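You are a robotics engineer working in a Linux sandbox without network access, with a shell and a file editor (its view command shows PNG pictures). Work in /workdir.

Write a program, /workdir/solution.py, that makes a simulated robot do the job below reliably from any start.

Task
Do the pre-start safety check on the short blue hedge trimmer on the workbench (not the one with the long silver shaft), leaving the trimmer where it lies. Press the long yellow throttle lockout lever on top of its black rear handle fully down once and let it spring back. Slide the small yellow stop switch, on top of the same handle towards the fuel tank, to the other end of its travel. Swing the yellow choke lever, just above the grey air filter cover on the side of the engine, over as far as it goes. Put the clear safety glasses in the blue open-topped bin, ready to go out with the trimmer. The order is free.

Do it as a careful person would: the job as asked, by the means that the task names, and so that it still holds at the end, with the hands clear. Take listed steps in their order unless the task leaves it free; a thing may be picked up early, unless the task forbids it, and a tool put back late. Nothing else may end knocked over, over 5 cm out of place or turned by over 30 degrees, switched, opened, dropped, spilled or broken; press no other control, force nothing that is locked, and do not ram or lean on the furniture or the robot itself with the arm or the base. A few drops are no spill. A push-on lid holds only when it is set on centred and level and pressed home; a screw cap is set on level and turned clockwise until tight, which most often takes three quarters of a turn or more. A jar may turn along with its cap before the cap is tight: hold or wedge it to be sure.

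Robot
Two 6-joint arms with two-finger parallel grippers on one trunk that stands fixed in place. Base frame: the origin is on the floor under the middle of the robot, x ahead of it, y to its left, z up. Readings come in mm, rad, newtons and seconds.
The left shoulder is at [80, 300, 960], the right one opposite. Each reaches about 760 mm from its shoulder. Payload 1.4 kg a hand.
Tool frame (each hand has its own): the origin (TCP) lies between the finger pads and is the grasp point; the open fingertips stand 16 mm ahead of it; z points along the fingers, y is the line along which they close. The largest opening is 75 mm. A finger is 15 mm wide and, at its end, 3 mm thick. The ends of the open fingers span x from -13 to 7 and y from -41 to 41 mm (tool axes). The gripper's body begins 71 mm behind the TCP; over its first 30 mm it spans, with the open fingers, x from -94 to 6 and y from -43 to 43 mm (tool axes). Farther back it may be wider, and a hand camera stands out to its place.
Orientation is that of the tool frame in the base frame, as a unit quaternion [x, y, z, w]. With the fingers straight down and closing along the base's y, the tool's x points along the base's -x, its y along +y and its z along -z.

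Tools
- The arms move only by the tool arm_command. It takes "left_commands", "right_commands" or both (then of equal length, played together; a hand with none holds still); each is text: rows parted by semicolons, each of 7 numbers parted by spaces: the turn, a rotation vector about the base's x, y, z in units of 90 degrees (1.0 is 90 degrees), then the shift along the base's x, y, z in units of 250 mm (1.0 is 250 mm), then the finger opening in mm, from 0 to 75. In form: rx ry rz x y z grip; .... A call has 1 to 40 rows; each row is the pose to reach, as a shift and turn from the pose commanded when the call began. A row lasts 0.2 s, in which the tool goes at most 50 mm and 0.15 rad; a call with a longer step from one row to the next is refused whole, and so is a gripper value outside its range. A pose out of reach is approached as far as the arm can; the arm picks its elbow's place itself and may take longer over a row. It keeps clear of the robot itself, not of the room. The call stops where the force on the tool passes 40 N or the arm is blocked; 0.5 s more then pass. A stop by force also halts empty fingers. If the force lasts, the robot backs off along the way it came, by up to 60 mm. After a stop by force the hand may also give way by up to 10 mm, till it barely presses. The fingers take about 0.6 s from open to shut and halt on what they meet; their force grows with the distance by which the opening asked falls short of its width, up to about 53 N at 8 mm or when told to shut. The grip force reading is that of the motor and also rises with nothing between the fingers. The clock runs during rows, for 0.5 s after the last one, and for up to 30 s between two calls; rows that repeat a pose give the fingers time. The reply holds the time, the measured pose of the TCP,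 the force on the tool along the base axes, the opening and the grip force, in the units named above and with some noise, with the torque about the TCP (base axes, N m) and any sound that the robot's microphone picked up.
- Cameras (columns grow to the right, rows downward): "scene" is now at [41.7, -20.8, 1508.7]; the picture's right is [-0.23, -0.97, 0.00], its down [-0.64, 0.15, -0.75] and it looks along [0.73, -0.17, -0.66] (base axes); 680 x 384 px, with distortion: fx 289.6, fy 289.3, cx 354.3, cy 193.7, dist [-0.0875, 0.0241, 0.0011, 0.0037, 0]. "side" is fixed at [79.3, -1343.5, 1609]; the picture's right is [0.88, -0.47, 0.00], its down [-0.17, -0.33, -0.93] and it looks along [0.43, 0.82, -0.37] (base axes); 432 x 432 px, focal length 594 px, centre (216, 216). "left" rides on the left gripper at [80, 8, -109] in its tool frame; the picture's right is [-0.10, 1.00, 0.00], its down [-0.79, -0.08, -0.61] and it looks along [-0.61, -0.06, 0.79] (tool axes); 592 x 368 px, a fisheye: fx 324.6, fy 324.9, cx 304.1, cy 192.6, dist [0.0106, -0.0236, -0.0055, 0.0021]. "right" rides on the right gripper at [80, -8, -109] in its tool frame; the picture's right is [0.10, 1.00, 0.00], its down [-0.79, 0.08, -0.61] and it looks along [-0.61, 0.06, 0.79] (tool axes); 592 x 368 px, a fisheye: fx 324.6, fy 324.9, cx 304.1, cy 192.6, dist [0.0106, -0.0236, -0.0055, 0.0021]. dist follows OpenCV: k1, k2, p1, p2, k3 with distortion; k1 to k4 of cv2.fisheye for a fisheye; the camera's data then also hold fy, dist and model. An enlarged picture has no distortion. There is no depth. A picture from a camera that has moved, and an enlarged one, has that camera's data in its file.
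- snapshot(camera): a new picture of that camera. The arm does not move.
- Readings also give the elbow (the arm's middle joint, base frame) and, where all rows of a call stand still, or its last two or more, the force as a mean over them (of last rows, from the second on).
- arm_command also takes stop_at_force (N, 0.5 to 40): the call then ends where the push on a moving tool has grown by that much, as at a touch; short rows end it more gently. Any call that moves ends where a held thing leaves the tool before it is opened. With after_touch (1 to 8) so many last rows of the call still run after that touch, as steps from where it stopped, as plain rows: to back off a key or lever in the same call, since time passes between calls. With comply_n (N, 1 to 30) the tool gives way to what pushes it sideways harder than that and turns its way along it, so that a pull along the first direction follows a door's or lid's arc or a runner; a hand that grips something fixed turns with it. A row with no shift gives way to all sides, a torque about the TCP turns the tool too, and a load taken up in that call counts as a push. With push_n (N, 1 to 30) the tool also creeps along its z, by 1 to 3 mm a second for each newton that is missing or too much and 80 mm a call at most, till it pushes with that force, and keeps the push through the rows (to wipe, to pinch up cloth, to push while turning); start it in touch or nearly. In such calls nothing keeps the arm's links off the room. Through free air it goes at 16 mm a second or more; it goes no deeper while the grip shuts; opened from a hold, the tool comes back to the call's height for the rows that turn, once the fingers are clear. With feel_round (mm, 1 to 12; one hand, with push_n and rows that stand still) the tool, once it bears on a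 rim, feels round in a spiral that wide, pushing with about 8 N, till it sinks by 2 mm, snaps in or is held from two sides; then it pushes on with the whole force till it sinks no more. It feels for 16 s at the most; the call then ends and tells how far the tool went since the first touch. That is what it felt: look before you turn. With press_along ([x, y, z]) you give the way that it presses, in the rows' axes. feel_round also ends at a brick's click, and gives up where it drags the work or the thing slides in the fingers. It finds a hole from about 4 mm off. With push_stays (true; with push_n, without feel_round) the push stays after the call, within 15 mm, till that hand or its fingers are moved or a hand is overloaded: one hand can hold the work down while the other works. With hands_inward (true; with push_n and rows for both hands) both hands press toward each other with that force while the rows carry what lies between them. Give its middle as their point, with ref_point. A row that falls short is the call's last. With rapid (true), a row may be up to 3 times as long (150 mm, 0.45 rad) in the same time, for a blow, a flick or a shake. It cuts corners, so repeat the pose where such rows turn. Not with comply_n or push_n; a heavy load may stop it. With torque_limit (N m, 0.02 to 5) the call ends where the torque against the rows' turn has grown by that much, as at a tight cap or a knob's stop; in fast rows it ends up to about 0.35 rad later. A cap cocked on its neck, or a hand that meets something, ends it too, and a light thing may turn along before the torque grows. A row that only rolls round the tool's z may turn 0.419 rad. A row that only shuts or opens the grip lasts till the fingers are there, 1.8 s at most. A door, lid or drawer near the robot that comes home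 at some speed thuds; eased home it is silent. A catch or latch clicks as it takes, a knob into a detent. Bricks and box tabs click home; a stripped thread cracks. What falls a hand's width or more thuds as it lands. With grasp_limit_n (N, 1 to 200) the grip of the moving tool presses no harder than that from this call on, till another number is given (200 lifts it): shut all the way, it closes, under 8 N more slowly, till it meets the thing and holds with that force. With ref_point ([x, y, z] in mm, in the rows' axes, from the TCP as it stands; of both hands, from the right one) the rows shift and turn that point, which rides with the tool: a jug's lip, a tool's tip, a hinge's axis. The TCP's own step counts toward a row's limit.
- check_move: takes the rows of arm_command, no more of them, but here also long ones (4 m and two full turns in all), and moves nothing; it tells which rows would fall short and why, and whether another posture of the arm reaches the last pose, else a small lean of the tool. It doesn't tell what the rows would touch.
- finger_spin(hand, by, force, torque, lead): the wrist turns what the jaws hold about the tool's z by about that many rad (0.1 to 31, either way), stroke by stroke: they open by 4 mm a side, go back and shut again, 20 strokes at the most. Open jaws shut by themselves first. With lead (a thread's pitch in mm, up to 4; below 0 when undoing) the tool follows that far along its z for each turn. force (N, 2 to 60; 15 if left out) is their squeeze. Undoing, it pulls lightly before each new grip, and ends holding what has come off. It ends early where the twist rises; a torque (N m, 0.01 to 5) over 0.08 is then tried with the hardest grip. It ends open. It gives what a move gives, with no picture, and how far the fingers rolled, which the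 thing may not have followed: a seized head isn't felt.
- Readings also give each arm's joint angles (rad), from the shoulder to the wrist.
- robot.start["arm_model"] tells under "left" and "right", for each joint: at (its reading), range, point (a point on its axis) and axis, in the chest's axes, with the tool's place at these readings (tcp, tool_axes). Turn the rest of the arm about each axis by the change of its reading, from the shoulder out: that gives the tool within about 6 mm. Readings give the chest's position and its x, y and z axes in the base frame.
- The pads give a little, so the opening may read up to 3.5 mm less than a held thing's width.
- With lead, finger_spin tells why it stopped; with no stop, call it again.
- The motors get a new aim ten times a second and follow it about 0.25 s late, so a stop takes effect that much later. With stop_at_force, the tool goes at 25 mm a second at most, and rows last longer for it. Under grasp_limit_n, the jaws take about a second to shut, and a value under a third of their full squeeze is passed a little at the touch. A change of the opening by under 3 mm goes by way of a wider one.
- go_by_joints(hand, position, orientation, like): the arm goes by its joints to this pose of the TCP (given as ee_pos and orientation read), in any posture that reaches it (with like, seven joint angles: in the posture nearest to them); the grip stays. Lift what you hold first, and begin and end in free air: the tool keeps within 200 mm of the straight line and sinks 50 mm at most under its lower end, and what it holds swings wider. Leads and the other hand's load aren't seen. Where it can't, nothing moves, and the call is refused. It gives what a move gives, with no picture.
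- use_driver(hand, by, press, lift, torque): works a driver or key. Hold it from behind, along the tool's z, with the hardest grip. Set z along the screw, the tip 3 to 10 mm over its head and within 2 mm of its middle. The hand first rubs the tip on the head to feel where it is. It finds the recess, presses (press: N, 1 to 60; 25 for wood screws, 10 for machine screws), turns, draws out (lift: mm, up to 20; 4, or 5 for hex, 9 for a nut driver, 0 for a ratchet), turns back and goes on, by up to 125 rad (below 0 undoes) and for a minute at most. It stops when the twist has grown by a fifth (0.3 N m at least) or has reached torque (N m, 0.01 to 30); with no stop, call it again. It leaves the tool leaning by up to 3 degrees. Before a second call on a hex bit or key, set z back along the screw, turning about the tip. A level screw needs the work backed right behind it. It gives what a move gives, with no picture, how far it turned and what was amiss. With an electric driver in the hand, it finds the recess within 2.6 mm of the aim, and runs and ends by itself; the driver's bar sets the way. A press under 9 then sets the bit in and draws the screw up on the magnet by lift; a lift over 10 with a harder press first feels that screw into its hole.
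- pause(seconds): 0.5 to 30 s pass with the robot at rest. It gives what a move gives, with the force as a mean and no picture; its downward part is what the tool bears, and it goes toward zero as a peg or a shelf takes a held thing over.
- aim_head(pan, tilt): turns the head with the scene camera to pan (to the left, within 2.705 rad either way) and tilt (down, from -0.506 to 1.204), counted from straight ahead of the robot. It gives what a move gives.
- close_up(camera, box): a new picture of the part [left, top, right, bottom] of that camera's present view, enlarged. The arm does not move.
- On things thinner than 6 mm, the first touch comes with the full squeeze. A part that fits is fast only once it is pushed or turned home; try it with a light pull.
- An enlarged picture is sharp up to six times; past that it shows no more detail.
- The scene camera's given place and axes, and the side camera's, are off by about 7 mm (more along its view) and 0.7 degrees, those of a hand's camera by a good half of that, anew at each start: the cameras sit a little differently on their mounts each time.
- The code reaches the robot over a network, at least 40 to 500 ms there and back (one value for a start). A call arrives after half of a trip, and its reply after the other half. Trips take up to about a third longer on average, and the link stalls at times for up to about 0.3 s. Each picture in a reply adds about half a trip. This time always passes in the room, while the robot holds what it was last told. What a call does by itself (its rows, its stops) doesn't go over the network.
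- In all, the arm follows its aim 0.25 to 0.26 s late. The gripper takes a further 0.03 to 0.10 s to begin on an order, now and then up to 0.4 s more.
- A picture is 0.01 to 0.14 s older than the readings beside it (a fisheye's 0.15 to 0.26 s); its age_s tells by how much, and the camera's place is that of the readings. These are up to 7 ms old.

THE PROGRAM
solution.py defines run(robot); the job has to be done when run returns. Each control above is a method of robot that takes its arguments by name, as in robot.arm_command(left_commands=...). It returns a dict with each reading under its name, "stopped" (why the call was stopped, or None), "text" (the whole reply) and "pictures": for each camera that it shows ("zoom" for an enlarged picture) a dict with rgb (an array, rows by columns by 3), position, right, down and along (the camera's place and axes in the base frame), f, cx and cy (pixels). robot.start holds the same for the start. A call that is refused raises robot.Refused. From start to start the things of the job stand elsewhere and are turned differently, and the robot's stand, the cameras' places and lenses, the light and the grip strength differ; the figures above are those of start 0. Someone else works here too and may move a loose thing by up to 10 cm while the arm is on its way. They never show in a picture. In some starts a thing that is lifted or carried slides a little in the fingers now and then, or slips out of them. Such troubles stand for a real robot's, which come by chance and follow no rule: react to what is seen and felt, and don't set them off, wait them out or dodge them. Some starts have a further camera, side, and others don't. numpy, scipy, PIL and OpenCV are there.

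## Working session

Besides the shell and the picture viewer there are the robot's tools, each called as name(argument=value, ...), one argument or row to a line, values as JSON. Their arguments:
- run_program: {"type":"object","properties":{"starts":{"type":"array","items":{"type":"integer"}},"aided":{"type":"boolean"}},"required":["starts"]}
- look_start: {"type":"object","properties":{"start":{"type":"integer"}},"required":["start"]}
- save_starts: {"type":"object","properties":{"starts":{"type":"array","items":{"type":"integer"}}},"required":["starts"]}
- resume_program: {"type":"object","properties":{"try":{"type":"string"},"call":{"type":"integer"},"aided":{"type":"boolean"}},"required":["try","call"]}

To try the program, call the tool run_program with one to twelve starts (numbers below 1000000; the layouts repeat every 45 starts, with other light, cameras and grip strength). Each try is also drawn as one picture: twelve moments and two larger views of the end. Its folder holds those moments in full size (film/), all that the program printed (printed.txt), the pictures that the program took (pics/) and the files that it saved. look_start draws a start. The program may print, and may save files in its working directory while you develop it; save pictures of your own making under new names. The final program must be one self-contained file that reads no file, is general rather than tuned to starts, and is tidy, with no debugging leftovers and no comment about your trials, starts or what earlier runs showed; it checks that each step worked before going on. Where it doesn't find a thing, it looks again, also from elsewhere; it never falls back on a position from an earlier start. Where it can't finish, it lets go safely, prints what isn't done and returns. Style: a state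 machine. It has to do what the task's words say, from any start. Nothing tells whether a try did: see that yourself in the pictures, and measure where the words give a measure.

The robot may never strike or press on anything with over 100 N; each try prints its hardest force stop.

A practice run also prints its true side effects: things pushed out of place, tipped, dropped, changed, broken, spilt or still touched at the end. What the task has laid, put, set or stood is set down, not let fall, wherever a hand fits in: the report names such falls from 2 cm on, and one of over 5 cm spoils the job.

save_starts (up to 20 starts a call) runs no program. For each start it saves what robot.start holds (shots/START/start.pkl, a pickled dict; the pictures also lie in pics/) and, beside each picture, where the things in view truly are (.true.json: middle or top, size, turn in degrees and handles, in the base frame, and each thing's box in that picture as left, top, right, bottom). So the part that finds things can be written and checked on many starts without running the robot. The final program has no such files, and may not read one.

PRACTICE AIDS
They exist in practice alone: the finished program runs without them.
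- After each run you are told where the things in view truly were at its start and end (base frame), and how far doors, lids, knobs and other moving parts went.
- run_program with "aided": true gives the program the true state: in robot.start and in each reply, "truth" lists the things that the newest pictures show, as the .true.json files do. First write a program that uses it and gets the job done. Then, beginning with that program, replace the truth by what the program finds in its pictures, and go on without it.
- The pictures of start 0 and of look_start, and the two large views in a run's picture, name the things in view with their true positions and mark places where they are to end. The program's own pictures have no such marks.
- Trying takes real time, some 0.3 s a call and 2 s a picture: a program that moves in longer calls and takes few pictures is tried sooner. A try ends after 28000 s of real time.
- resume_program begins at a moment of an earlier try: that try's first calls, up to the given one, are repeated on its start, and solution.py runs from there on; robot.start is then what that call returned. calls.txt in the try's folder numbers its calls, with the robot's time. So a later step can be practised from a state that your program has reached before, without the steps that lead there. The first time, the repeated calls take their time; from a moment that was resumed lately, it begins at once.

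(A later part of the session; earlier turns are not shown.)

```bash
cd /workdir/dev; ls; wc -l src/*.py; cat build.sh; cat src/38_plan.py
```

```text
al.py
ba.pkl
ba.py
ba0.pkl
bd.py
be.py
be2.py
be3.py
bh.py
bh2.py
bh3.py
bm.py
bn0.py
bn1.py
bn2.py
bn3.py
bs.pkl
bs0.py
bs1.py
bs2.py
bs3.py
build.sh
c1.py
c2.py
c3.py
c4.py
c5.py
c6.py
c7.py
cal.pkl
cal0.py
carve.py
cq.py
cs.py
cw.py
dr.py
e1.py
e10.py
e2.py
e3.py
e4.py
e5.py
e6.py
e7.py
e8.py
e9.py
ed.py
final_074.py
full.py
g2.py
gauge.py
gc.py
gl.pkl
gl0.py
gl1.py
gl2.py
gs.py
gt.py
hb.py
hb2.py
he.pkl
he.py
he2.py
ib.py
ib2.py
ib3.py
lay.py
lay2.py
lg.py
lh.py
lib0.py
lib1.py
lib2.py
lint.py
lo.py
lv.py
m0.png
m1.png
m2.png
m3.png
mont.py
nt.sh
o1.txt
o2.txt
off.pkl
off.py
old_40_job.py
ov.py
pl0.py
pl1.py
pl2.py
pl3.py
pl4.py
pl5.py
plA.txt
plB.txt
plB1.txt
plB2.txt
plC.txt
plD.txt
pl_0.txt
pl_1.txt
pl_2.txt
pl_3.txt
plc.py
pld.py
ps.py
pz0.py
pz1.py
pz2.py
pz3.py
pz4.py
pz5.py
pz6.py
pz7.py
reach.py
reach2.py
reach3.py
reg.py
screws.pkl
screws.py
sfm.py
sfm2.py
sfm3.py
sfm4.py
sfm_m.pkl
sfm_x.pkl
shapes.pkl
shp.py
sm.py
sol.py
sol_dev_keep.py
src
src_024
src_027
src_031
src_032pre
src_036
src_040
src_043
src_048
src_054
src_057
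src_058
src_059
src_061
src_066
src_067
src_069
src_074
src_080
src_final1
st.py
sv0.py
sv1.pkl
sv1.py
sv2.py
sv3.py
t.py
t1.py
t2.py
t3.py
t4.py
t5.py
t6.py
t7.py
t8.py
t9.py
tab.py
tb2.py
tp.py
truth.py
tt.py
tv.py
tv2.py
v.png
v2.png
va.png
vb.png
vp.py
vw.py
wd.py
xc.py
xd.py
xf.py
xf1.py
xg.py
xh.py
xp.py
xr.py
xs.py
xv.py
xv1.py
xy.py
xz.py
   269 src/10_geom.py
   134 src/15_fit.py
    96 src/20_trimmer.py
   139 src/25_things.py
   299 src/30_arm.py
   246 src/35_find.py
   276 src/38_plan.py
    38 src/39_controls.py
   513 src/50_job.py
    23 src/90_dev.py
  2033 total
#!/bin/bash
# usage: build.sh [experiment.py]  (keeps #DEV lines)   |   build.sh final
cd /workdir/dev
if [ "$1" = final ]; then cat src/*.py | grep -v '#DEV' > ../solution.py
else cat src/*.py $1 > ../solution.py; fi
cat src/*.py > sol.py
python3 -m py_compile ../solution.py


# ---------------------------------------------------------------- planning the glasses' way
#
# A "room" is a list of (pose, boxes) to keep clear of. A "load" is the glasses' pose in the tool frame.

GROUND = vec([-2000, 2000, -2000, 2000, -500, 0])
BENCH = Pose(np.eye(3), BENCH_Z * UP), GROUND
EMPTY_GAP = 1.2
STAND_OFF = 70                  # how far back the hand first looks at the glasses
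LIFTS = (12, 30, 55, 90, 130)   # the heights at which the way into the bin is checked for room
HOVERS = (195, 145, 95, 45)     # and those at which the hand stops on it to look
SLANTS = np.vstack([grid_of((0, -10, 10, -20, 20, -30, 30, -38, 38), [0]),    # how far the fingers may lean and twist
                    grid_of((0, -15, 15), (-25, 25))])                        # off the lens that they are to grip
GRIPS = {    # for each of the RESTS: where along the lens to grip, how far down the fingers, and how wide they open
    0: ((0, 16, 30, 41, 48), -6, 26), 180: ((28, 36, 44), -6, 26), 90: ((44, 50), 8, 64), -90: ((28, 36, 44), -4, 64)}


def clearance(room, centres, radii):
    gaps = [(box_distance(place.local(centres), boxes) - radii).min(-1) for place, boxes in room]
    return np.nan_to_num(np.min(gaps, 0), nan=-100)


def shortfall(value, needed, liked):
    """A cost that is mild below what is liked and steep below what is needed."""
    return 0.6 * np.maximum(liked - value, 0) + 20 * np.maximum(needed - value, 0)


def usable(costs):
    return np.where(costs < 50, costs, np.inf)


def rated_hands(edge, level, dip, depth, gap, between, outside):
    """The hand's poses, each at all SLANTS, that have these edges `depth` down the fingers, and their costs: the
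    fingers should have room from the points that are to lie between them and from those that are to stay outside."""
    axes = level @ turn("z", SLANTS[:, 1]) @ turn("x", SLANTS[:, 0]) @ turn("y", 90 + dip)
    hands = Pose(axes, edge + 10 * axes[:, :1, :, 2] - axes @ vec((depth - 9) / 3, 0, depth + 10))
    between = hands.local(between)
    room = np.maximum(outside_fingers(between, gap), gap / 2 - np.abs(between[..., 1])).min(-1) - 2
    room = np.minimum(room, outside_fingers(hands.local(outside), gap).min(-1, initial=np.inf) - 3)
    return hands, 3 * shortfall(room, 3, 9) + 0.015 * norm(SLANTS) ** 2


@functools.cache
def grips(rest):
    """Ways to grip the glasses from above: across the upper edge of a standing lens, or by both edges of a lying one.

    Returns the hand's poses in their frame and the costs. The fingers should not tip the glasses far back as they
    shut, which would prise the temples open on the bench."""
    places, depth, gap = GRIPS[rest]
    x, flip, dip = grid_of(np.unique(np.outer(places, [-1, 1])), (0, 180), range(30, 109, 6)).T[..., None]
    brow, standing = BROW[np.abs(BROW[:, 0] - x).argmin(1), None], rest % 180 == 0
    edge = brow[..., :3] + UP * ((lens_foot(x) - brow[..., 2]) * abs(rest) / 180)[..., None]
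    level = turn("z", standing * bearing(brow[..., 3:])) @ turn("x", -rest) @ turn("z", flip)
    parts = (LENS, BEHIND_LENS) if standing else (np.vstack([LENS, BEHIND_LENS]), np.zeros((0, 3)))
    hands, costs = rated_hands(edge, level, dip, depth, gap, *parts)
    tipped = -elevation((hands @ hands[:, :1].inverse()).R[..., 1]) * (rest == 0)
    return hands, usable(costs + 0.05 * np.abs(x) + 3 * np.maximum(tipped - 10, 0))


@functools.cache
def pinches():
    """As grips, for pinching the folded temples of upright glasses together where they cross."""
    flip, dip = grid_of((0, 180), range(30, 109, 6)).T[..., None]
    hands, costs = rated_hands(TEMPLES_CROSS, turn("z", flip), dip, *GRIPS[0][1:], BEHIND_LENS, LENS)
    return hands, usable(costs)


def held_off(hands, distance, up=UP):
    """The poses drawn back along the fingers and somewhat upwards, within the plane between them."""
    return hands.shifted(distance * apply(hands.R, unit(unit(up @ hands.R * [1, 0, 1]) - 1.5 * UP)))


def bench_edge(view, trimmer):
    """A frame on the bench's front edge, with x inwards: the innermost long line at which the light drops."""
    offset, yaw = grid_of(range(-420, -110, 4), span(20, 1)).T
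    frames = Pose(turn("z", trimmer.yaw + yaw), trimmer(np.outer(offset, [1, 0, 0])))
    inner, outer = (view.project(frames(grid_of([x], range(-700, 300, 16), [0]))) for x in (6, -6))
    shade = np.log(view.rgb[..., 0] + 10)
    drop = (np.clip(sample(shade, inner) - sample(shade, outer), -0.3, 0.3) * view.shows(outer)).mean(1)
    note("edge", offset[np.flatnonzero(drop >= 0.85 * drop.max())[-1]], drop.max().round(2))  #DEV
    return frames[np.flatnonzero(drop >= 0.85 * drop.max())[-1]]


def free_spots(edge, room, glasses):
    """Other poses for the glasses on the bench, safely away from its edge and clear of the things on it."""
    inwards, along, yaw = grid_of((44, 54, 66, 80, 100, 130, 170), span(400, 20), range(0, 360, 15)).T
    middle, turns = glasses(GLASSES_MIDDLE) * [1, 1, 0] + BENCH_Z * UP, turn("z", yaw)
    places = edge(np.c_[inwards, edge.local(middle)[1] + along, 0 * along])
    spots = Pose(turns @ glasses.R, places + turns @ (glasses.p - middle))
    points = spots(GLASSES[::2])
    return spots[(edge.local(points)[..., 0].min(1) > 10) & (clearance(room[1:], points, 0) > 17)]


def way_out(arm, room, edge, hand, load, margin):
    """The level shift that draws the gripped glasses out from under or beside things, till `margin` clear of them."""
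    shifts = grid_of(span(2.4 * margin, 6), span(2.4 * margin, 6), [0])
    hands = hand.shifted(shifts)
    way = [arm.raised(hands, height) for height in LIFTS]
    load_gap = np.min([clearance(room[1:], pose(load(GLASSES)), 0) for pose in way], 0)
    hand_gap = np.min([clearance(room[1:], *arm.spheres(pose, 0)) for pose in way], 0)
    inwards = edge.local(hands(load(GLASSES_MIDDLE)))[:, 0]
    costs = (norm(shifts) + 3 * np.maximum(margin - load_gap, 0) + 2 * np.maximum(30 - inwards, 0)
             + shortfall(hand_gap, 5, 12) + shortfall(arm.ease(hands), 3, 9))
    note("way out", shifts[costs.argmin()], load_gap[len(shifts) // 2].round(), load_gap[costs.argmin()].round(), hand_gap[costs.argmin()].round(), inwards[costs.argmin()].round())  #DEV
    return shifts[costs.argmin()]


class Transfer:
    """A plan to take the glasses to the bin, with the first of the arms.

    `grip` is the hand's pose in the glasses' frame and `release` that in the bin's frame. If the lens is hemmed in,
    the plan is only for `sliding` them into the open by the temples. If no grip at their present place suits the bin,
    `stage` is the hand's pose for setting them down at a handier one. Both may fall to either arm.
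    Poses of the hand like those that were `tried` before are avoided."""

    def __init__(self, arms, room, glasses, bin_pose, spots, tried):
        self.arm, self.room, self.bin_pose, self.tried = arms[0], room, bin_pose, tried
        self.rng = np.random.default_rng(len(tried))
        self.rest = min(RESTS, key=lambda rest: norm(turn("x", rest)[2] - glasses.R[2]))
        self.gap, self.stage = GRIPS[self.rest][2], None
        picking, pinching = (np.array([self.grip_costs(arm, glasses, *table) for arm in arms])
                             for table in (grips(self.rest), pinches()))
        self.sliding = self.rest == 0 and pinching.min() + 50 < min(picking.min(), 300)
        note("pinch", self.sliding, round(min(picking.min(), 1e4)), round(min(pinching.min(), 1e4)))  #DEV
        if self.sliding:
            mover, *chosen = np.unravel_index(pinching.argmin(), pinching.shape)
            self.arm, self.grip = arms[mover], pinches()[0][tuple(chosen)]
            self.load = self.grip.inverse()
            note("slide", self.arm.side, SLANTS[chosen[1]], chosen[0], self.arm.posture_at(glasses @ self.grip).round())  #DEV
        else:
            self.choose_grip(arms, spots, picking)

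    def choose_grip(self, arms, spots, picking):
        """Chooses among the grips on the lens, given their costs for each arm, together with a release."""
        hands, costs = grips(self.rest)
        (starts, tightness), loads = self.hands_in_bin(), hands[:, 0].inverse()
        rough = np.array([tightness + self.load_cost(starts, load) for load in loads])

        def best_releases(grip_costs, count):
            best = np.argsort(grip_costs + rough.min(1))[:count]
            return best, *zip(*(self.improved(starts[np.argsort(rough[grip])[:12]], loads[grip]) for grip in best))

        best, releasing, releases = best_releases(picking[0].min(1), 10)
        totals = picking[0, best].min(1) + releasing
        cost, mover, chosen = totals.min(), 0, best[totals.argmin()]
        self.release_cost, self.release = releasing[totals.argmin()], releases[totals.argmin()]
        note("direct", round(min(cost, 1e4)), len(spots.p), len(tightness), describe(self.arm, self.room, None, self.bin_pose, hands[chosen, 0], loads[chosen], self.release))  #DEV
        if cost > 65:
            best, releasing, _ = best_releases(costs.min(1), 16)
            note("ideal", np.sort(releasing)[::3].round())  #DEV
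            onward = hands[best], costs[best] + np.array(releasing)[:, None]
            staging = self.best_stage(arms, spots, picking, onward, min(cost, 600) - 10 - 8 * len(self.tried))
            if staging:
                cost, mover, chosen, self.stage = staging
                note("stage", arms[mover].side, (self.stage @ loads[chosen])(GLASSES_MIDDLE).round(), arms[mover].posture_at(self.stage).round())  #DEV
        if cost > 600:
            raise Trouble("there is no way to take the glasses to the bin")
        self.arm, self.grip, self.load = arms[mover], hands[chosen, picking[mover, chosen].argmin()], loads[chosen]
        note("plan", self.rest, round(cost), round(picking[mover, chosen].min()), describe(self.arm, self.room, None, self.bin_pose, self.grip, self.load, self.release))  #DEV

    def best_stage(self, arms, spots, picking, onward, limit):
        """Chooses where to set the glasses down so that one of the `onward` grips can be taken, even if they come to
        lie a little askew. Returns the cost of it all, the numbers of the arm and the grip, and the hand's pose;
        or None if that would cost more than the limit."""
        def regripping(spot):
            return self.grip_costs(self.arm, spot, *onward).min()

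        best, able = None, np.flatnonzero(picking.min((0, 2)) < 200)
        hands, costs = (table[able, :5] for table in grips(self.rest))
        near = np.flatnonzero(norm(spots.p - self.arm.base) < 610)
        for spot in spots[self.rng.permutation(near)[:800]] if len(able) else ():
            least = regripping(spot)
            if least + picking.min() / 2 > limit - 4:
                continue
            setting = np.array([self.grip_costs(arm, spot, hands, 2 * costs) for arm in arms])
            moving = picking[:, able].min(2) + setting.min(2)
            mover, grip = np.unravel_index(moving.argmin(), moving.shape)
            askew = [regripping(spot.turned(turn("z", yaw), spot.p).shifted([6, 0, 0])) for yaw in (-10, 10)]
            cost = np.minimum([least, *askew], 300).mean() + moving.min() / 2
            if cost < limit:
                limit, best = cost, (cost, mover, able[grip], spot @ hands[grip, setting[mover, grip].argmin()])
                said = ("staged", round(cost), spot(GLASSES_MIDDLE).round(), round(spot.yaw), np.round([least, *askew]), np.round(moving.min()), SLANTS[setting[mover, grip].argmin()])  #DEV
        if best: note(*said)  #DEV
        return best

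    def grip_costs(self, arm, glasses, hands, costs):
        """Adds to the costs of grips how tight it is to come there and to lift, and how poorly the glasses are seen."""
        costs = np.where(arm.ease(glasses @ hands) > 0, costs, np.inf)
        near = np.isfinite(costs)
        if not near.any():
            return costs
        poses = glasses @ hands[near]
        way = [held_off(poses, distance) for distance in (0, 30, STAND_OFF)] + [arm.raised(poses, h) for h in (25, 55)]
        gap = np.min([clearance(self.room, *arm.spheres(pose, self.gap)) for pose in way], 0)
        eyes, lines = way[1](HAND_CAMERA), glasses(GLASSES_LINES)
        seen = arm.can_see(way[1].local(lines))
        for place, boxes in self.room:
            seen &= ~behind_boxes(place.local(eyes)[:, None], place.local(lines), boxes)
        costs[near] += (shortfall(gap, 5, 12) + shortfall(np.min([arm.ease(pose) for pose in way], 0), 3, 9)
                        + shortfall(arm.posture_at(poses)[:, 2], 38, 56) + shortfall(30 * seen.mean(1), 15, 27)
                        + shortfall(eyes[:, 2] - BENCH_Z, 40, 90)
                        + sum(40 * (norm(poses(HAND_CAMERA) - pose(HAND_CAMERA)) < 45) for pose in self.tried))
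        return costs

    def hand_cost(self, hands):
        """How tight it is for the arm to come down to these poses in the bin; only at the end may it come close.

        The fingers should be side by side there, or the glasses would stay lying on the lower one."""
        arm, poses = self.arm, self.bin_pose @ hands
        gaps = [clearance(self.room, *arm.spheres(arm.raised(poses, h), self.gap)) for h in (0, *LIFTS)]
        return (shortfall(gaps[0], 1, 3) + shortfall(np.min(gaps[1:], 0), 8, 16) + shortfall(arm.ease(poses), 5, 14)
                + shortfall(-np.abs(elevation(poses.R[..., 1])), -24, -10))

    def load_cost(self, hands, load):
        """Rates hands at these poses in the bin: the glasses should keep clear of the walls and lie as flat as can be.
        The more they stand on end, the longer before that pose they must touch the floor, so that they do not fall."""
        points = hands(load(GLASSES))
        low = points[..., 2].min(-1) - BIN_FLOOR
        propped = np.maximum(hands(load(GLASSES_MIDDLE))[..., 2] - GLASSES_MIDDLE[2] - BIN_FLOOR - low, 0)
        late = low + np.interp(propped, [8, 30], [-2, 12])
        fall = np.maximum(propped + np.maximum(low, 0) - 10, 0) * ramp(low, -12, 3)
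        inside = (vec(70, 110) - np.abs(points[..., :2]).max(-2)).min(-1)
        return (0.6 * propped + 3 * fall + shortfall(late, -2, 0) + np.maximum(late, 0) + shortfall(inside, 5, 12)
                + 0.5 * shortfall(elevation(hands.R @ load.R @ turn("x", self.rest)[2]), 5, 40))

    def hands_in_bin(self):
        """A random choice of the poses that the hand can take in or just over the bin, and their costs."""
        arm, bin_pose = self.arm, self.bin_pose
        for count in (60000, 300000):
            axes = turn("z", bearing(bin_pose.p - arm.base) - bin_pose.yaw)
            for axis, low, high in (("y", 90, 195), ("x", -55, 55), ("z", -110, 110)):
                axes = axes @ turn(axis, self.rng.uniform(low, high, count))
            hands = at_tip(axes, self.rng.uniform([-62, -110, 12], [62, 105, 135], (count, 3)))
            hands = hands[np.abs(elevation(hands.R[..., 1])) < 26]
            hands = hands[arm.ease(bin_pose @ hands) > 4][:count // 10]
            hands = hands[clearance(self.room, *arm.spheres(bin_pose @ hands, self.gap)) > 1][:2000]
            if len(hands.p) > 800:
                break
        if not len(hands.p):
            raise Trouble("the bin is out of reach")
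        return hands, self.hand_cost(hands)

    def improved(self, hands, load, freedom=1.0):
        """Nudges these poses of the hand in the bin towards the gentlest release; returns its cost and the pose."""
        for size in np.geomspace(0.8 * freedom, 0.08, int(8 + 14 * freedom)):
            noise = np.vstack([np.zeros((len(hands.p), 6)), self.rng.normal(size=(120, 6)) * size])
            parents = hands[np.arange(len(noise)) % len(hands.p)]
            turns = Rotation.from_rotvec(0.13 * noise[:, :3]).as_matrix()
            tries = at_tip(turns @ parents.R, parents(TIP) + 12 * noise[:, 3:])
            lifted = [self.arm.raised(self.bin_pose @ tries, height)(load(GLASSES)) for height in LIFTS]
            walls = np.min([clearance([(self.bin_pose, BIN_WALLS)], points, 2) for points in lifted], 0)
            costs = self.hand_cost(tries) + self.load_cost(tries, load) + shortfall(walls, 4, 14)
            hands = tries[np.argsort(costs)[:6]]
        return costs.min(), hands[0]

    def adapt(self, room, bin_pose, freedom):
        """Adapts the release to where the bin has been seen and to how the glasses sit in the fingers."""
        self.room, self.bin_pose = room, bin_pose
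        cost, self.release = self.improved(self.release[None], self.load, freedom)
        note("replan", round(cost), describe(self.arm, room, None, bin_pose, self.load.inverse(), self.load, self.release))  #DEV
        if cost > 500:
            raise Trouble("the glasses cannot be set down gently in the bin")

    def renew(self, room, bin_pose):
        """Finds a release for the present grip after the bin has been moved."""
        self.room, self.bin_pose = room, bin_pose
        hands, tightness = self.hands_in_bin()
        starts = [self.release[None], hands[np.argsort(tightness + self.load_cost(hands, self.load))[:12]]]
        cost, self.release = min((self.improved(hands, self.load) for hands in starts), key=lambda plan: plan[0])
        note("renew", round(cost), round(self.release_cost), describe(self.arm, room, None, bin_pose, self.load.inverse(), self.load, self.release))  #DEV
        if cost > max(self.release_cost + 15, 45):
            raise Trouble("the grip does not suit the bin at its new place")

    def over_bin(self, height):
        return self.arm.raised(self.bin_pose @ self.release, height)
```

```bash
cd /workdir/dev; cat src/50_job.py
```

```text
# ---------------------------------------------------------------- the job

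class Job:
    """A state machine: each state is a method that returns the next one, or None at the end."""

    TASKS = {"glasses": "putting the safety glasses in the bin", "lever": "pressing the throttle lockout lever",
             "switch": "sliding the stop switch", "choke": "swinging the choke lever"}
    TRIES = 10       # for each task
    PATIENCE = 16    # troubles in all

    def __init__(self, robot):
        self.robot = robot
        self.arms = [Arm(robot, side) for side in ("left", "right")]
        self.head = Head(robot)
        self.trimmer, self.bin = Trimmer(), Bin()
        self.glasses = Glasses(self.trimmer)
        self.done = dict.fromkeys(self.TASKS, False)
        self.tries, self.troubles = collections.Counter(), 0
        self.sighted = {}       # where each thing was found
        self.arm = None         # the arm at work
        self.edge = None        # a frame on the bench's front edge
        self.plan = None        # how it is to take the glasses to the bin
        self.grips_tried = []   # the hand's poses for picking them up so far
        self.taken_at = None    # where it picked them up, while it holds them

    # ---- states

    def stow(self):
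        """Brings the hands up from in front of the bench."""
        self.trimmer.pose = self.trimmer.guess(self.head.view)
        for arm in self.arms:
            x, y, z = arm.pose.p
            arm.move(Pose(arm.pose.R, [x - 15, y, max(z, BENCH_Z + 90)]))
            arm.play(arm.path((arm.posture_at(arm.pose)[0], *FOLDED)))
        return self.survey

    def survey(self):
        """Rests the arms, finds the trimmer and reads how its switch and choke stand."""
        for arm in self.arms:
            self.clear_view(arm)
        self.arm = None
        self.head.face(self.work_area().mean(0))
        if not self.find(self.trimmer, self.head, self.wide_views()):
            raise Trouble("the trimmer could not be found")
        self.done.update({name: self.trimmer.states[name] > 0.91 for name in ("switch", "choke")})
        return self.next_task

    def next_task(self):
        states = {"glasses": self.find_glasses, "lever": self.press_lever,
                  "switch": self.slide_switch, "choke": self.swing_choke}
        for task, state in states.items():
            if not self.done[task] and self.tries[task] < self.TRIES:
                self.tries[task] += 1
                note("TASK", task, self.tries[task])  #DEV
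                return state
        return self.finish

    def find_glasses(self):
        glasses = self.glasses
        glasses.forget()
        if not self.find(self.bin, self.head, self.wide_views()):
            raise Trouble("the bin could not be found")
        if not self.find(glasses, self.head, self.close_views()):
            arm = self.take_up(self.arms_near(self.bin)[0])
            self.find(glasses, arm, self.hand_views(arm))
        if glasses.pose and not self.bin.holds(glasses.pose(GLASSES_MIDDLE)):
            return self.plan_glasses
        return self.inspect_bin

    def plan_glasses(self):
        room, glasses = self.room(self.glasses), self.glasses.pose
        self.edge = bench_edge(self.head.face(glasses.p), self.trimmer.pose)
        arms, spots = self.arms_near(self.bin), free_spots(self.edge, room, glasses)
        self.take_up(arms[0])
        self.plan = Transfer(arms, room, glasses, self.bin.pose, spots, self.grips_tried)
        self.take_up(self.plan.arm)
        return self.slide_glasses if self.plan.sliding else self.pick_glasses

    def slide_glasses(self):
        self.grasp(45)
        self.let_go(self.arm.raised(self.taken_at, 4), self.taken_at)
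        return self.survey

    def pick_glasses(self):
        arm, plan = self.arm, self.plan
        offset = self.grasp(25)
        arm.move(arm.raised(self.taken_at, 10), arm.raised(self.taken_at, 55), step=12)
        self.check_load(arm.look())
        if not plan.stage:
            return self.carry_glasses
        self.set_down(plan.stage.shifted(offset))
        return self.survey

    def carry_glasses(self):
        """Takes the glasses to where the hand has a good view of the bin, keeping them over the bench if it can."""
        arm, plan = self.arm, self.plan
        hover = arm.posture_at(plan.over_bin(HOVERS[0]))

        def cost(pose):
            outside = max(0, 60 - self.edge.local(pose(plan.load.p))[0])
            return norm(arm.posture_at(pose) - hover) / 100 + outside / 150 - 2 * self.bin_framed(pose)

        self.check_load(self.view_bin(cost))
        self.aim_release(0.7)
        return self.place_glasses

    def place_glasses(self):
        """Comes down in steps, checking the glasses and the bin at each one."""
        arm, plan = self.arm, self.plan
        self.travel(arm, arm.posture_at(plan.over_bin(HOVERS[0])))
        for above, height in zip(HOVERS[:1] + HOVERS, HOVERS):
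            arm.move(plan.over_bin(above), plan.over_bin(height), step=15)
            note("hover", height, "elbow", arm.posture_at(plan.over_bin(height))[2].round(), arm.posture_at(arm.pose)[2].round(), (arm.pose.p - plan.over_bin(height).p).round())  #DEV
            arm.mark()
            view = arm.look()
            self.check_load(view)
            if self.bin_was_moved():
                arm.retrace()
                return self.carry_glasses
            if self.bin.track(view, (5, 0.8)):
                self.aim_release(0.3)
        self.let_go(plan.over_bin(HOVERS[-1]), plan.over_bin(-5))
        return self.inspect_bin

    def inspect_bin(self):
        """Looks into the bin, and again from elsewhere for the parts of its floor that were hidden."""
        self.take_up(self.arms_near(self.bin)[0])
        eyes = []

        def cost(pose):
            eye = pose(HAND_CAMERA)
            repeats = sum(norm(eye - earlier) < 100 for earlier in eyes)
            return repeats - self.bin.floor_seen(eye, *eyes) - self.bin_framed(pose) / (1 + 2 * len(eyes))

        for _ in range(3):
            view = self.view_bin(cost, 75)
            self.done["glasses"] = self.bin.shows_glasses(view)
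            note(GLASSES_TRUE())  #DEV
            if self.done["glasses"]:
                return self.next_task
            eyes.append(view.eye)
        raise Trouble("the glasses are not seen in the bin")

    def press_lever(self):
        arm, trimmer = self.approach("lever", LEVER_GAP), self.trimmer
        for force in (15, 25):
            arm.set_fingers(0, force)
            self.done["lever"] = abs(arm.gap - HANDLE_GAP) < 4 and not trimmer.lever_is_up(arm.look())
            note("gap", arm.gap, self.done["lever"], TRUE())  #DEV
            if self.done["lever"]:
                break
        arm.set_fingers(LEVER_GAP)
        arm.retrace()
        if not self.done["lever"]:
            raise Trouble("the lockout lever did not go all the way down")
        if not trimmer.lever_is_up(self.look(trimmer, PARTS["lever"][0].mean(0), 8)):
            raise Trouble("the lockout lever was not seen to spring back")
        return self.next_task

    def slide_switch(self):
        arm, trimmer = self.approach("switch", SWITCH_GAP), self.trimmer
        arm.set_fingers(0, 10)
        note("gap", arm.gap)  #DEV
        arm.set_fingers(SWITCH_GAP - 6)
        arm.retrace()
        view = self.look(trimmer, PARTS["switch"][0].mean(0), 8, unsure=["switch"])
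        trimmer.states["switch"] = trimmer.state_of(view, "switch")
        self.done["switch"] = trimmer.states["switch"] > 0.8
        if not self.done["switch"]:
            raise Trouble("the stop switch did not go all the way")
        return self.next_task

    def swing_choke(self):
        """Leans the finger on the lever's end and draws it outwards at an even height; the survey checks it."""
        arm, frame = self.approach("choke", CHOKE_GAP), self.trimmer.pose
        del arm.trail[1:]    # straight out afterwards, so as not to brush the lever back
        hooked = arm.pose.turned(rotation(np.radians(8) * frame.R[:, 0]), arm.pose(RIGHT_TIP))
        arm.move(hooked.shifted((30 - 12 * self.trimmer.states["choke"]) * frame.R[:, 1]), step=6)
        for x in range(-68, -97, -3):
            tip = frame.local(arm.pose(RIGHT_TIP))
            note("  push", tip.round(), arm.force.round())  #DEV
            push = np.clip([x - tip[0], 2, CHOKE_HEIGHT - tip[2]], [-5, 0, -3], [0, 2, 1])
            arm.move(arm.pose.shifted(frame.R @ push))
        arm.move(arm.pose.shifted(-15 * frame.R[:, 0]), step=8)
        arm.retrace()
        return self.survey

    def recover(self):
        """Lets go safely and backs away."""
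        if self.arm:
            if self.arm.gap < EMPTY_GAP:
                self.taken_at = None
            if not self.taken_at and self.arm.grip == 0:
                self.arm.set_fingers(min(75, self.arm.gap + 18))
            self.arm.retrace()
            if self.taken_at:
                self.set_down(self.taken_at)
        return self.survey if self.troubles < self.PATIENCE else self.finish

    def finish(self):
        if self.arm:
            self.travel(self.arm, self.arm.rests[0])
        return None

    def state_after(self, trouble):
        print(f"Trouble: {trouble}.")
        note("TROUBLE", trouble)  #DEV
        self.troubles += 1
        return self.recover if self.troubles < self.PATIENCE + 3 else None

    def report(self):
        undone = [words for task, words in self.TASKS.items() if not self.done[task]]
        print(f"Not done: {'; '.join(undone)}." if undone else "The whole job is done.")

    # ---- looking round

    def find(self, thing, camera, views):
        if any(thing.search(view, camera) for view in views):
            self.sighted[thing] = thing.pose
            return True
        return False

    def work_area(self):
        """Points round the trimmer and what lies near it, which the head should be able to see."""
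        return self.trimmer.pose(grid_of([-200, 0], np.linspace(-650, 200, 8), [40]))

    def wide_views(self):
        yield self.head.view
        for heading in (0, -45, 45, -80, 80):
            yield self.head.face(turn("z", heading) @ [650, 0, BENCH_Z])

    def bench_places(self):
        """Places all over the bench, starting from between the trimmer and the bin."""
        middle = (self.trimmer.pose.p + self.bin.pose.p) / 2 - 120 * self.trimmer.pose.R[:, 0]
        offsets = sorted(grid_of([0, 250], span(700, 350), [0]), key=norm)
        return [middle + self.trimmer.pose.R @ offset for offset in offsets]

    def close_views(self):
        return (self.head.zoom(place, 620) for place in self.bench_places())

    def hand_views(self, arm):
        """Views of the nearer places from the hand, for what glare or clutter hides from the head."""
        for place in self.bench_places()[:4]:
            for pose in self.viewpoints(place, (45, 35, 55, 25), (380, 330, 440))[:1]:
                self.travel(arm, arm.posture_at(pose), 75)
                yield arm.look()

    def viewpoints(self, point, rises, distances, turns=(0,), rolls=(0,), squints=(0,)):
        """Poses in free air and easy reach from which the hand's camera shows the point beyond the fingertips,
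        or with a squint to one side of them."""
        arm, (rise, distance, aside, roll, squint) = self.arm, grid_of(rises, distances, turns, rolls, squints).T
        sight = tool_axes(bearing(point - arm.base) + aside, rise, roll)
        axes = sight @ turn("x", squint) @ turn("y", 20)
        poses = Pose(axes, point - distance[:, None] * sight[:, :, 2] - axes @ HAND_CAMERA)
        poses = poses[(arm.ease(poses) > 8) & (arm.posture_at(poses)[:, 2] > 42)]
        return poses[self.leeways(arm, poses).min(0) > 45]

    # ---- moving about

    def room(self, *without):
        return [BENCH] + [(thing.pose, thing.boxes) for thing in (self.trimmer, self.bin, self.glasses)
                          if thing.pose and thing not in without]

    def leeways(self, arm, poses):
        """How near the arm and its load come to each thing (rows) at each of the poses (columns)."""
        laden = arm is self.arm and self.taken_at
        centres, radii = arm.spheres(poses, 0 if laden else max(arm.gap, 40))
        if laden:
            centres = np.hstack([centres, poses(self.plan.load(GLASSES))])
            radii = np.r_[radii, np.full(len(GLASSES), 2)]
        room = self.room(self.bin, self.glasses if laden else None)
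        room += [(self.bin.pose, BIN_BLOCK)] if self.bin.pose else []
        return np.array([clearance([item], centres, radii) for item in room])

    def travel(self, arm, posture, grip=None):
        """To the posture, by that one of several ways which best keeps clear of things."""
        ends = np.array([arm.posture_at(arm.pose), posture], float)
        if not np.isfinite(ends).all():
            raise Trouble(f"the place is out of the {arm.side} arm's reach")
        ways = [[*(ends - np.outer(lifts, np.eye(6)[1])), posture] for lifts in grid_of(*[[0, 8, 16, 28]] * 2)]
        if not self.taken_at:
            ways += [[(ends[1, 0], *FOLDED), posture], [*[(swing, *FOLDED) for swing in ends[:, 0]], posture]]

        def cost(path):
            return (np.maximum(60 - self.leeways(arm, path), 0) ** 2).sum() + 60 * len(path.p)

        best = min((arm.path(*way) for way in ways), key=cost)
        note("  travel", arm.side, len(best.p), self.leeways(arm, best).min(1).round())  #DEV
        arm.play(best, grip)

    def clear_view(self, arm):
        """Rests the arm where it hides least of the work from the head."""
        sights = np.linspace(self.head.view.eye, self.work_area(), 25)

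        def hiding(posture):
            pose, joints = arm.forward(vec(*posture))
            links = np.vstack([np.linspace(arm.base, joints[0], 4), arm.spheres(pose, 0)[0][::3]])
            return self.leeways(arm, pose).min() < 50, (norm(sights[:, :, None] - links).min((0, 2)) < 90).sum()

        self.rest(arm, min(arm.rests, key=hiding))

    def rest(self, arm, posture):
        if np.abs(arm.posture_at(arm.pose) - posture).max() > 5:
            self.travel(arm, posture)

    def arms_near(self, thing):
        return sorted(self.arms, key=lambda arm: norm(thing.pose.p - arm.base))

    def take_up(self, arm):
        """Makes this the arm at work: folds the other one aside and checks its camera and its readings."""
        if arm is not self.arm:
            other, = set(self.arms) - {arm}
            self.rest(other, other.rests[0])
            self.arm = arm
            ARM[0] = arm  #DEV
            if arm.camera_shift is None:
                self.find_camera(arm)
            self.align(arm)
        return arm

    def find_camera(self, arm):
        """Holds the open hand up against the ceiling to find where its camera sits."""
        for swing in (0, 25, -25):
            self.travel(arm, (self.trimmer.pose.yaw + swing, *RAISED), 75)
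            picture = self.robot.close_up(camera=arm.side, box=[174, 20, 434, 280])["pictures"]["zoom"]
            shift = camera_shift(View(picture), arm.pose, arm.gap)
            note("shift", arm.side, shift if shift is None else shift.round(1))  #DEV
            if shift is not None and norm(shift) < 20:
                arm.camera_shift = shift
                return
        raise Trouble(f"the {arm.side} camera does not show the fingertips")

    def align(self, arm):
        """Corrects the arm's readings so that its camera sees the trimmer where the head has seen it."""
        trimmer = self.trimmer
        trimmer.pose = sighted = self.sighted[trimmer]
        middle = TRIMMER_MIDDLE + [0, np.clip(sighted.local(arm.base)[1], -100, 110), 15]
        for pose in self.viewpoints(sighted(middle), (20, 10, 30, 40), (330, 380, 290, 450))[:1]:
            self.travel(arm, arm.posture_at(pose), 50)
            self.look(trimmer, middle, 75)
            found, trimmer.pose = trimmer.pose, sighted
            arm.correct(sighted @ found.inverse() @ arm.pose)

    # ---- working by the hand's camera

    def look(self, thing, target, reach=0, **options):
        view = self.arm.look()
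        if not thing.track(view, target, reach, **options):
            raise Trouble(f"the {thing.name} could not be recognised from the hand")
        return view

    def bring(self, thing, goal, tolerance, step=15, frame=np.eye(3), drift=np.inf):
        """Brings the hand to a pose in the thing's frame by sight; `frame` turns that frame to the tolerance's.

        It gives up if the hand is held back, or if the thing has moved by more than `drift`, as when it is pushed."""
        arm, strain = self.arm, np.zeros(3)

        def error(pose):
            return frame @ (goal(TIP) - thing.pose.local(pose(TIP)))

        arm.mark()
        for attempt in range(15):
            before = norm(error(arm.pose))
            pose = arm.pointing_at(thing.pose(goal(TIP)))
            if attempt == 0 or (np.abs(error(pose)) > 0.8 * tolerance).any():
                pose = thing.pose @ goal
            q0, e0, lead0 = arm.posture_at(arm.pose), error(arm.pose), arm.lead  #DEV
            arm.move(pose, step=step)
            note("   bring", attempt, e0.round(), error(arm.pose).round(), "want", (arm.posture_at(pose) - q0).round(1), "got", (arm.posture_at(arm.pose) - q0).round(1), "lead", (arm.lead - lead0).round(1), arm.force.round())  #DEV
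            strain = strain + error(arm.pose) if norm(error(arm.pose)) > 0.7 * before else np.zeros(3)
            if norm(strain) > 14:
                break
            if attempt % 3 == 2 or (np.abs(error(arm.pose)) < 0.8 * tolerance).all():
                expected = error(arm.pose)
                self.look(thing, goal(TIP))
                if norm(error(arm.pose) - expected) > drift:
                    break
                if (np.abs(error(arm.pose)) < tolerance).all():
                    return
        raise Trouble(f"the hand could not be lined up with the {thing.name}")

    def approach(self, control, grip):
        """Takes the arm that reaches the control best along its route; returns that arm."""
        trimmer, (route_of, skews) = self.trimmer, ROUTES[control]

        def comfort(option):
            arm, skew = option
            ease = min(arm.ease(self.sighted[trimmer] @ pose) for pose, _ in route_of(skew))
            return min(ease, 12) - abs(skew) / 3 + (arm is self.arm)

        arm, skew = max(itertools.product(self.arms, skews), key=comfort)
        note(control, arm.side, skew, round(comfort((arm, skew))))  #DEV
        route = route_of(skew)
        self.take_up(arm)
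        self.travel(arm, arm.posture_at(trimmer.pose @ route[0][0]), grip)
        self.look(trimmer, route[-1][0](TIP), 35)
        for (pose, tolerance), drift in zip(route[1:], (np.inf, 6, 6)):
            step = np.clip(norm(trimmer.pose(pose.p) - arm.pose.p) / 3, 6, 15)
            self.bring(trimmer, pose, tolerance, step, drift=drift)
        return arm

    # ---- handling the glasses

    def grasp(self, margin):
        """Grips the glasses as planned and notes where they would be `margin` clear of things.

        Returns how far from the planned place the hand has found them."""
        arm, glasses, plan = self.arm, self.glasses, self.plan
        planned, frame = glasses.pose @ plan.grip, turn("x", plan.rest)
        self.travel(arm, arm.posture_at(held_off(planned, STAND_OFF)), plan.gap)
        self.grips_tried.append(planned)
        self.look(glasses, plan.grip.p, 24)
        self.bring(glasses, held_off(plan.grip, 32, frame[2]), vec(6, 3.5, 4), frame=frame)
        self.bring(glasses, plan.grip, vec(6, 5, 4), step=10, frame=frame)
        arm.set_fingers(0, 15)
        note("gap", arm.gap)  #DEV
        if arm.gap < EMPTY_GAP:
            raise Trouble("the fingers missed the glasses")
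        arm.trail = []
        self.taken_at = arm.pose.shifted(way_out(arm, plan.room, self.edge, planned, plan.load, margin))
        return arm.pose.p - planned.p

    def view_bin(self, cost, grip=None):
        """A picture in which the hand has recognised the bin, from a viewpoint of low cost."""
        arm, eyes = self.arm, []
        for _ in range(4):
            poses = self.viewpoints(self.bin.pose([0, 0, 45]), range(20, 90, 8), (280, 320, 360, 410),
                                    turns=span(45, 15), rolls=span(90, 30), squints=span(25, 25))
            pose = min(poses, key=lambda pose: cost(pose) + sum(norm(pose(HAND_CAMERA) - eye) < 100 for eye in eyes))
            note("  view", len(poses.p), round(cost(pose), 2), self.bin_framed(pose).round(2), arm.posture_at(pose).round())  #DEV
            self.travel(arm, arm.posture_at(pose), grip)
            view = arm.look()
            if not self.bin_was_moved():
                if self.bin.track(view, (10, 1.2)):
                    return view
                eyes.append(view.eye)
        raise Trouble("the bin could not be recognised from the hand")

    def bin_framed(self, pose):
        """How much of the bin the hand's camera would show from there, past the fingers and their load."""
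        edges = pose.local(self.bin.pose(BIN_EDGES[:, :3]))
        seen = self.arm.can_see(edges)
        if self.taken_at:
            seen &= ~behind_boxes(self.plan.load.local(HAND_CAMERA), self.plan.load.local(edges), Glasses.boxes)
        return seen.mean()

    def bin_was_moved(self):
        """Has the head look past the arm at the bin; if its place has changed, notes that and plans for it."""
        before = self.sighted[self.bin]
        view = self.head.zoom(before(BIN_MIDDLE), 680)
        self.arm.mask(view)
        pose = self.bin.seen_again(view, before)
        if not pose or norm(pose(BIN_INSIDE) - before(BIN_INSIDE)).max() < 18:
            return False
        self.bin.pose = self.sighted[self.bin] = pose
        if self.taken_at:
            self.plan.renew(self.room(self.glasses), pose)
        return True

    def aim_release(self, freedom):
        """Adapts the plan to the bin as the hand has just seen it."""
        room = [(self.bin.pose, np.vstack([BIN_BOXES, GROUND])), (self.trimmer.pose, TRIMMER_BOXES)]
        self.plan.adapt(room, self.bin.pose, freedom)

    def check_load(self, view):
        """Makes sure that the glasses are still held, and sees how they sit in the fingers."""
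        arm, glasses = self.arm, self.glasses
        note("  load", arm.gap, GLASSES_TRUE())  #DEV
        if arm.gap < EMPTY_GAP:
            raise Trouble("the glasses slipped out of the fingers")
        glasses.pose = arm.pose @ self.plan.load
        eye, points = self.bin.pose.local(view.eye), self.bin.pose.local(glasses.pose(GLASSES))
        if behind_boxes(eye, points, BIN_BOXES).mean() < 0.1:
            glasses.track_held(view, arm.pose)
            self.plan.load = arm.pose.inverse() @ glasses.pose

    def let_go(self, above, pose):
        """Sets the glasses down at the pose, and feels just over them that they do not hang on a finger."""
        arm = self.arm
        arm.move(above, step=15)
        for back, up in ((0, 48), (48, 0), (55, 25), (0, 0)):
            arm.steer(pose, step=8)
            note("release", (pose.p - arm.pose.p).round(1), arm.gap, arm.force); arm.look(); note(GLASSES_TRUE())  #DEV
            arm.set_fingers(self.plan.gap)
            if back or up:
                arm.steer(arm.raised(arm.pose.backed(back), up), step=10)
                arm.set_fingers(0, 15)
                note("gap", arm.gap)  #DEV
                if arm.gap < EMPTY_GAP:
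                    break
        self.taken_at = None
        self.glasses.forget()
        arm.retrace()

    def set_down(self, pose):
        """Sets the glasses down on the bench, with the hand at this pose."""
        arm = self.arm
        self.travel(arm, arm.posture_at(arm.raised(pose, 80)))
        arm.mark()
        self.let_go(arm.raised(pose, 45), arm.raised(pose, -4))


def run(robot):
    job = Job(robot)
    state = job.stow
    while state:
        try:
            state = state()
        except (Trouble, robot.Refused, ValueError, IndexError, cv2.error) as trouble:    # a fit may break down too
            state = job.state_after(trouble)
    job.report()
```

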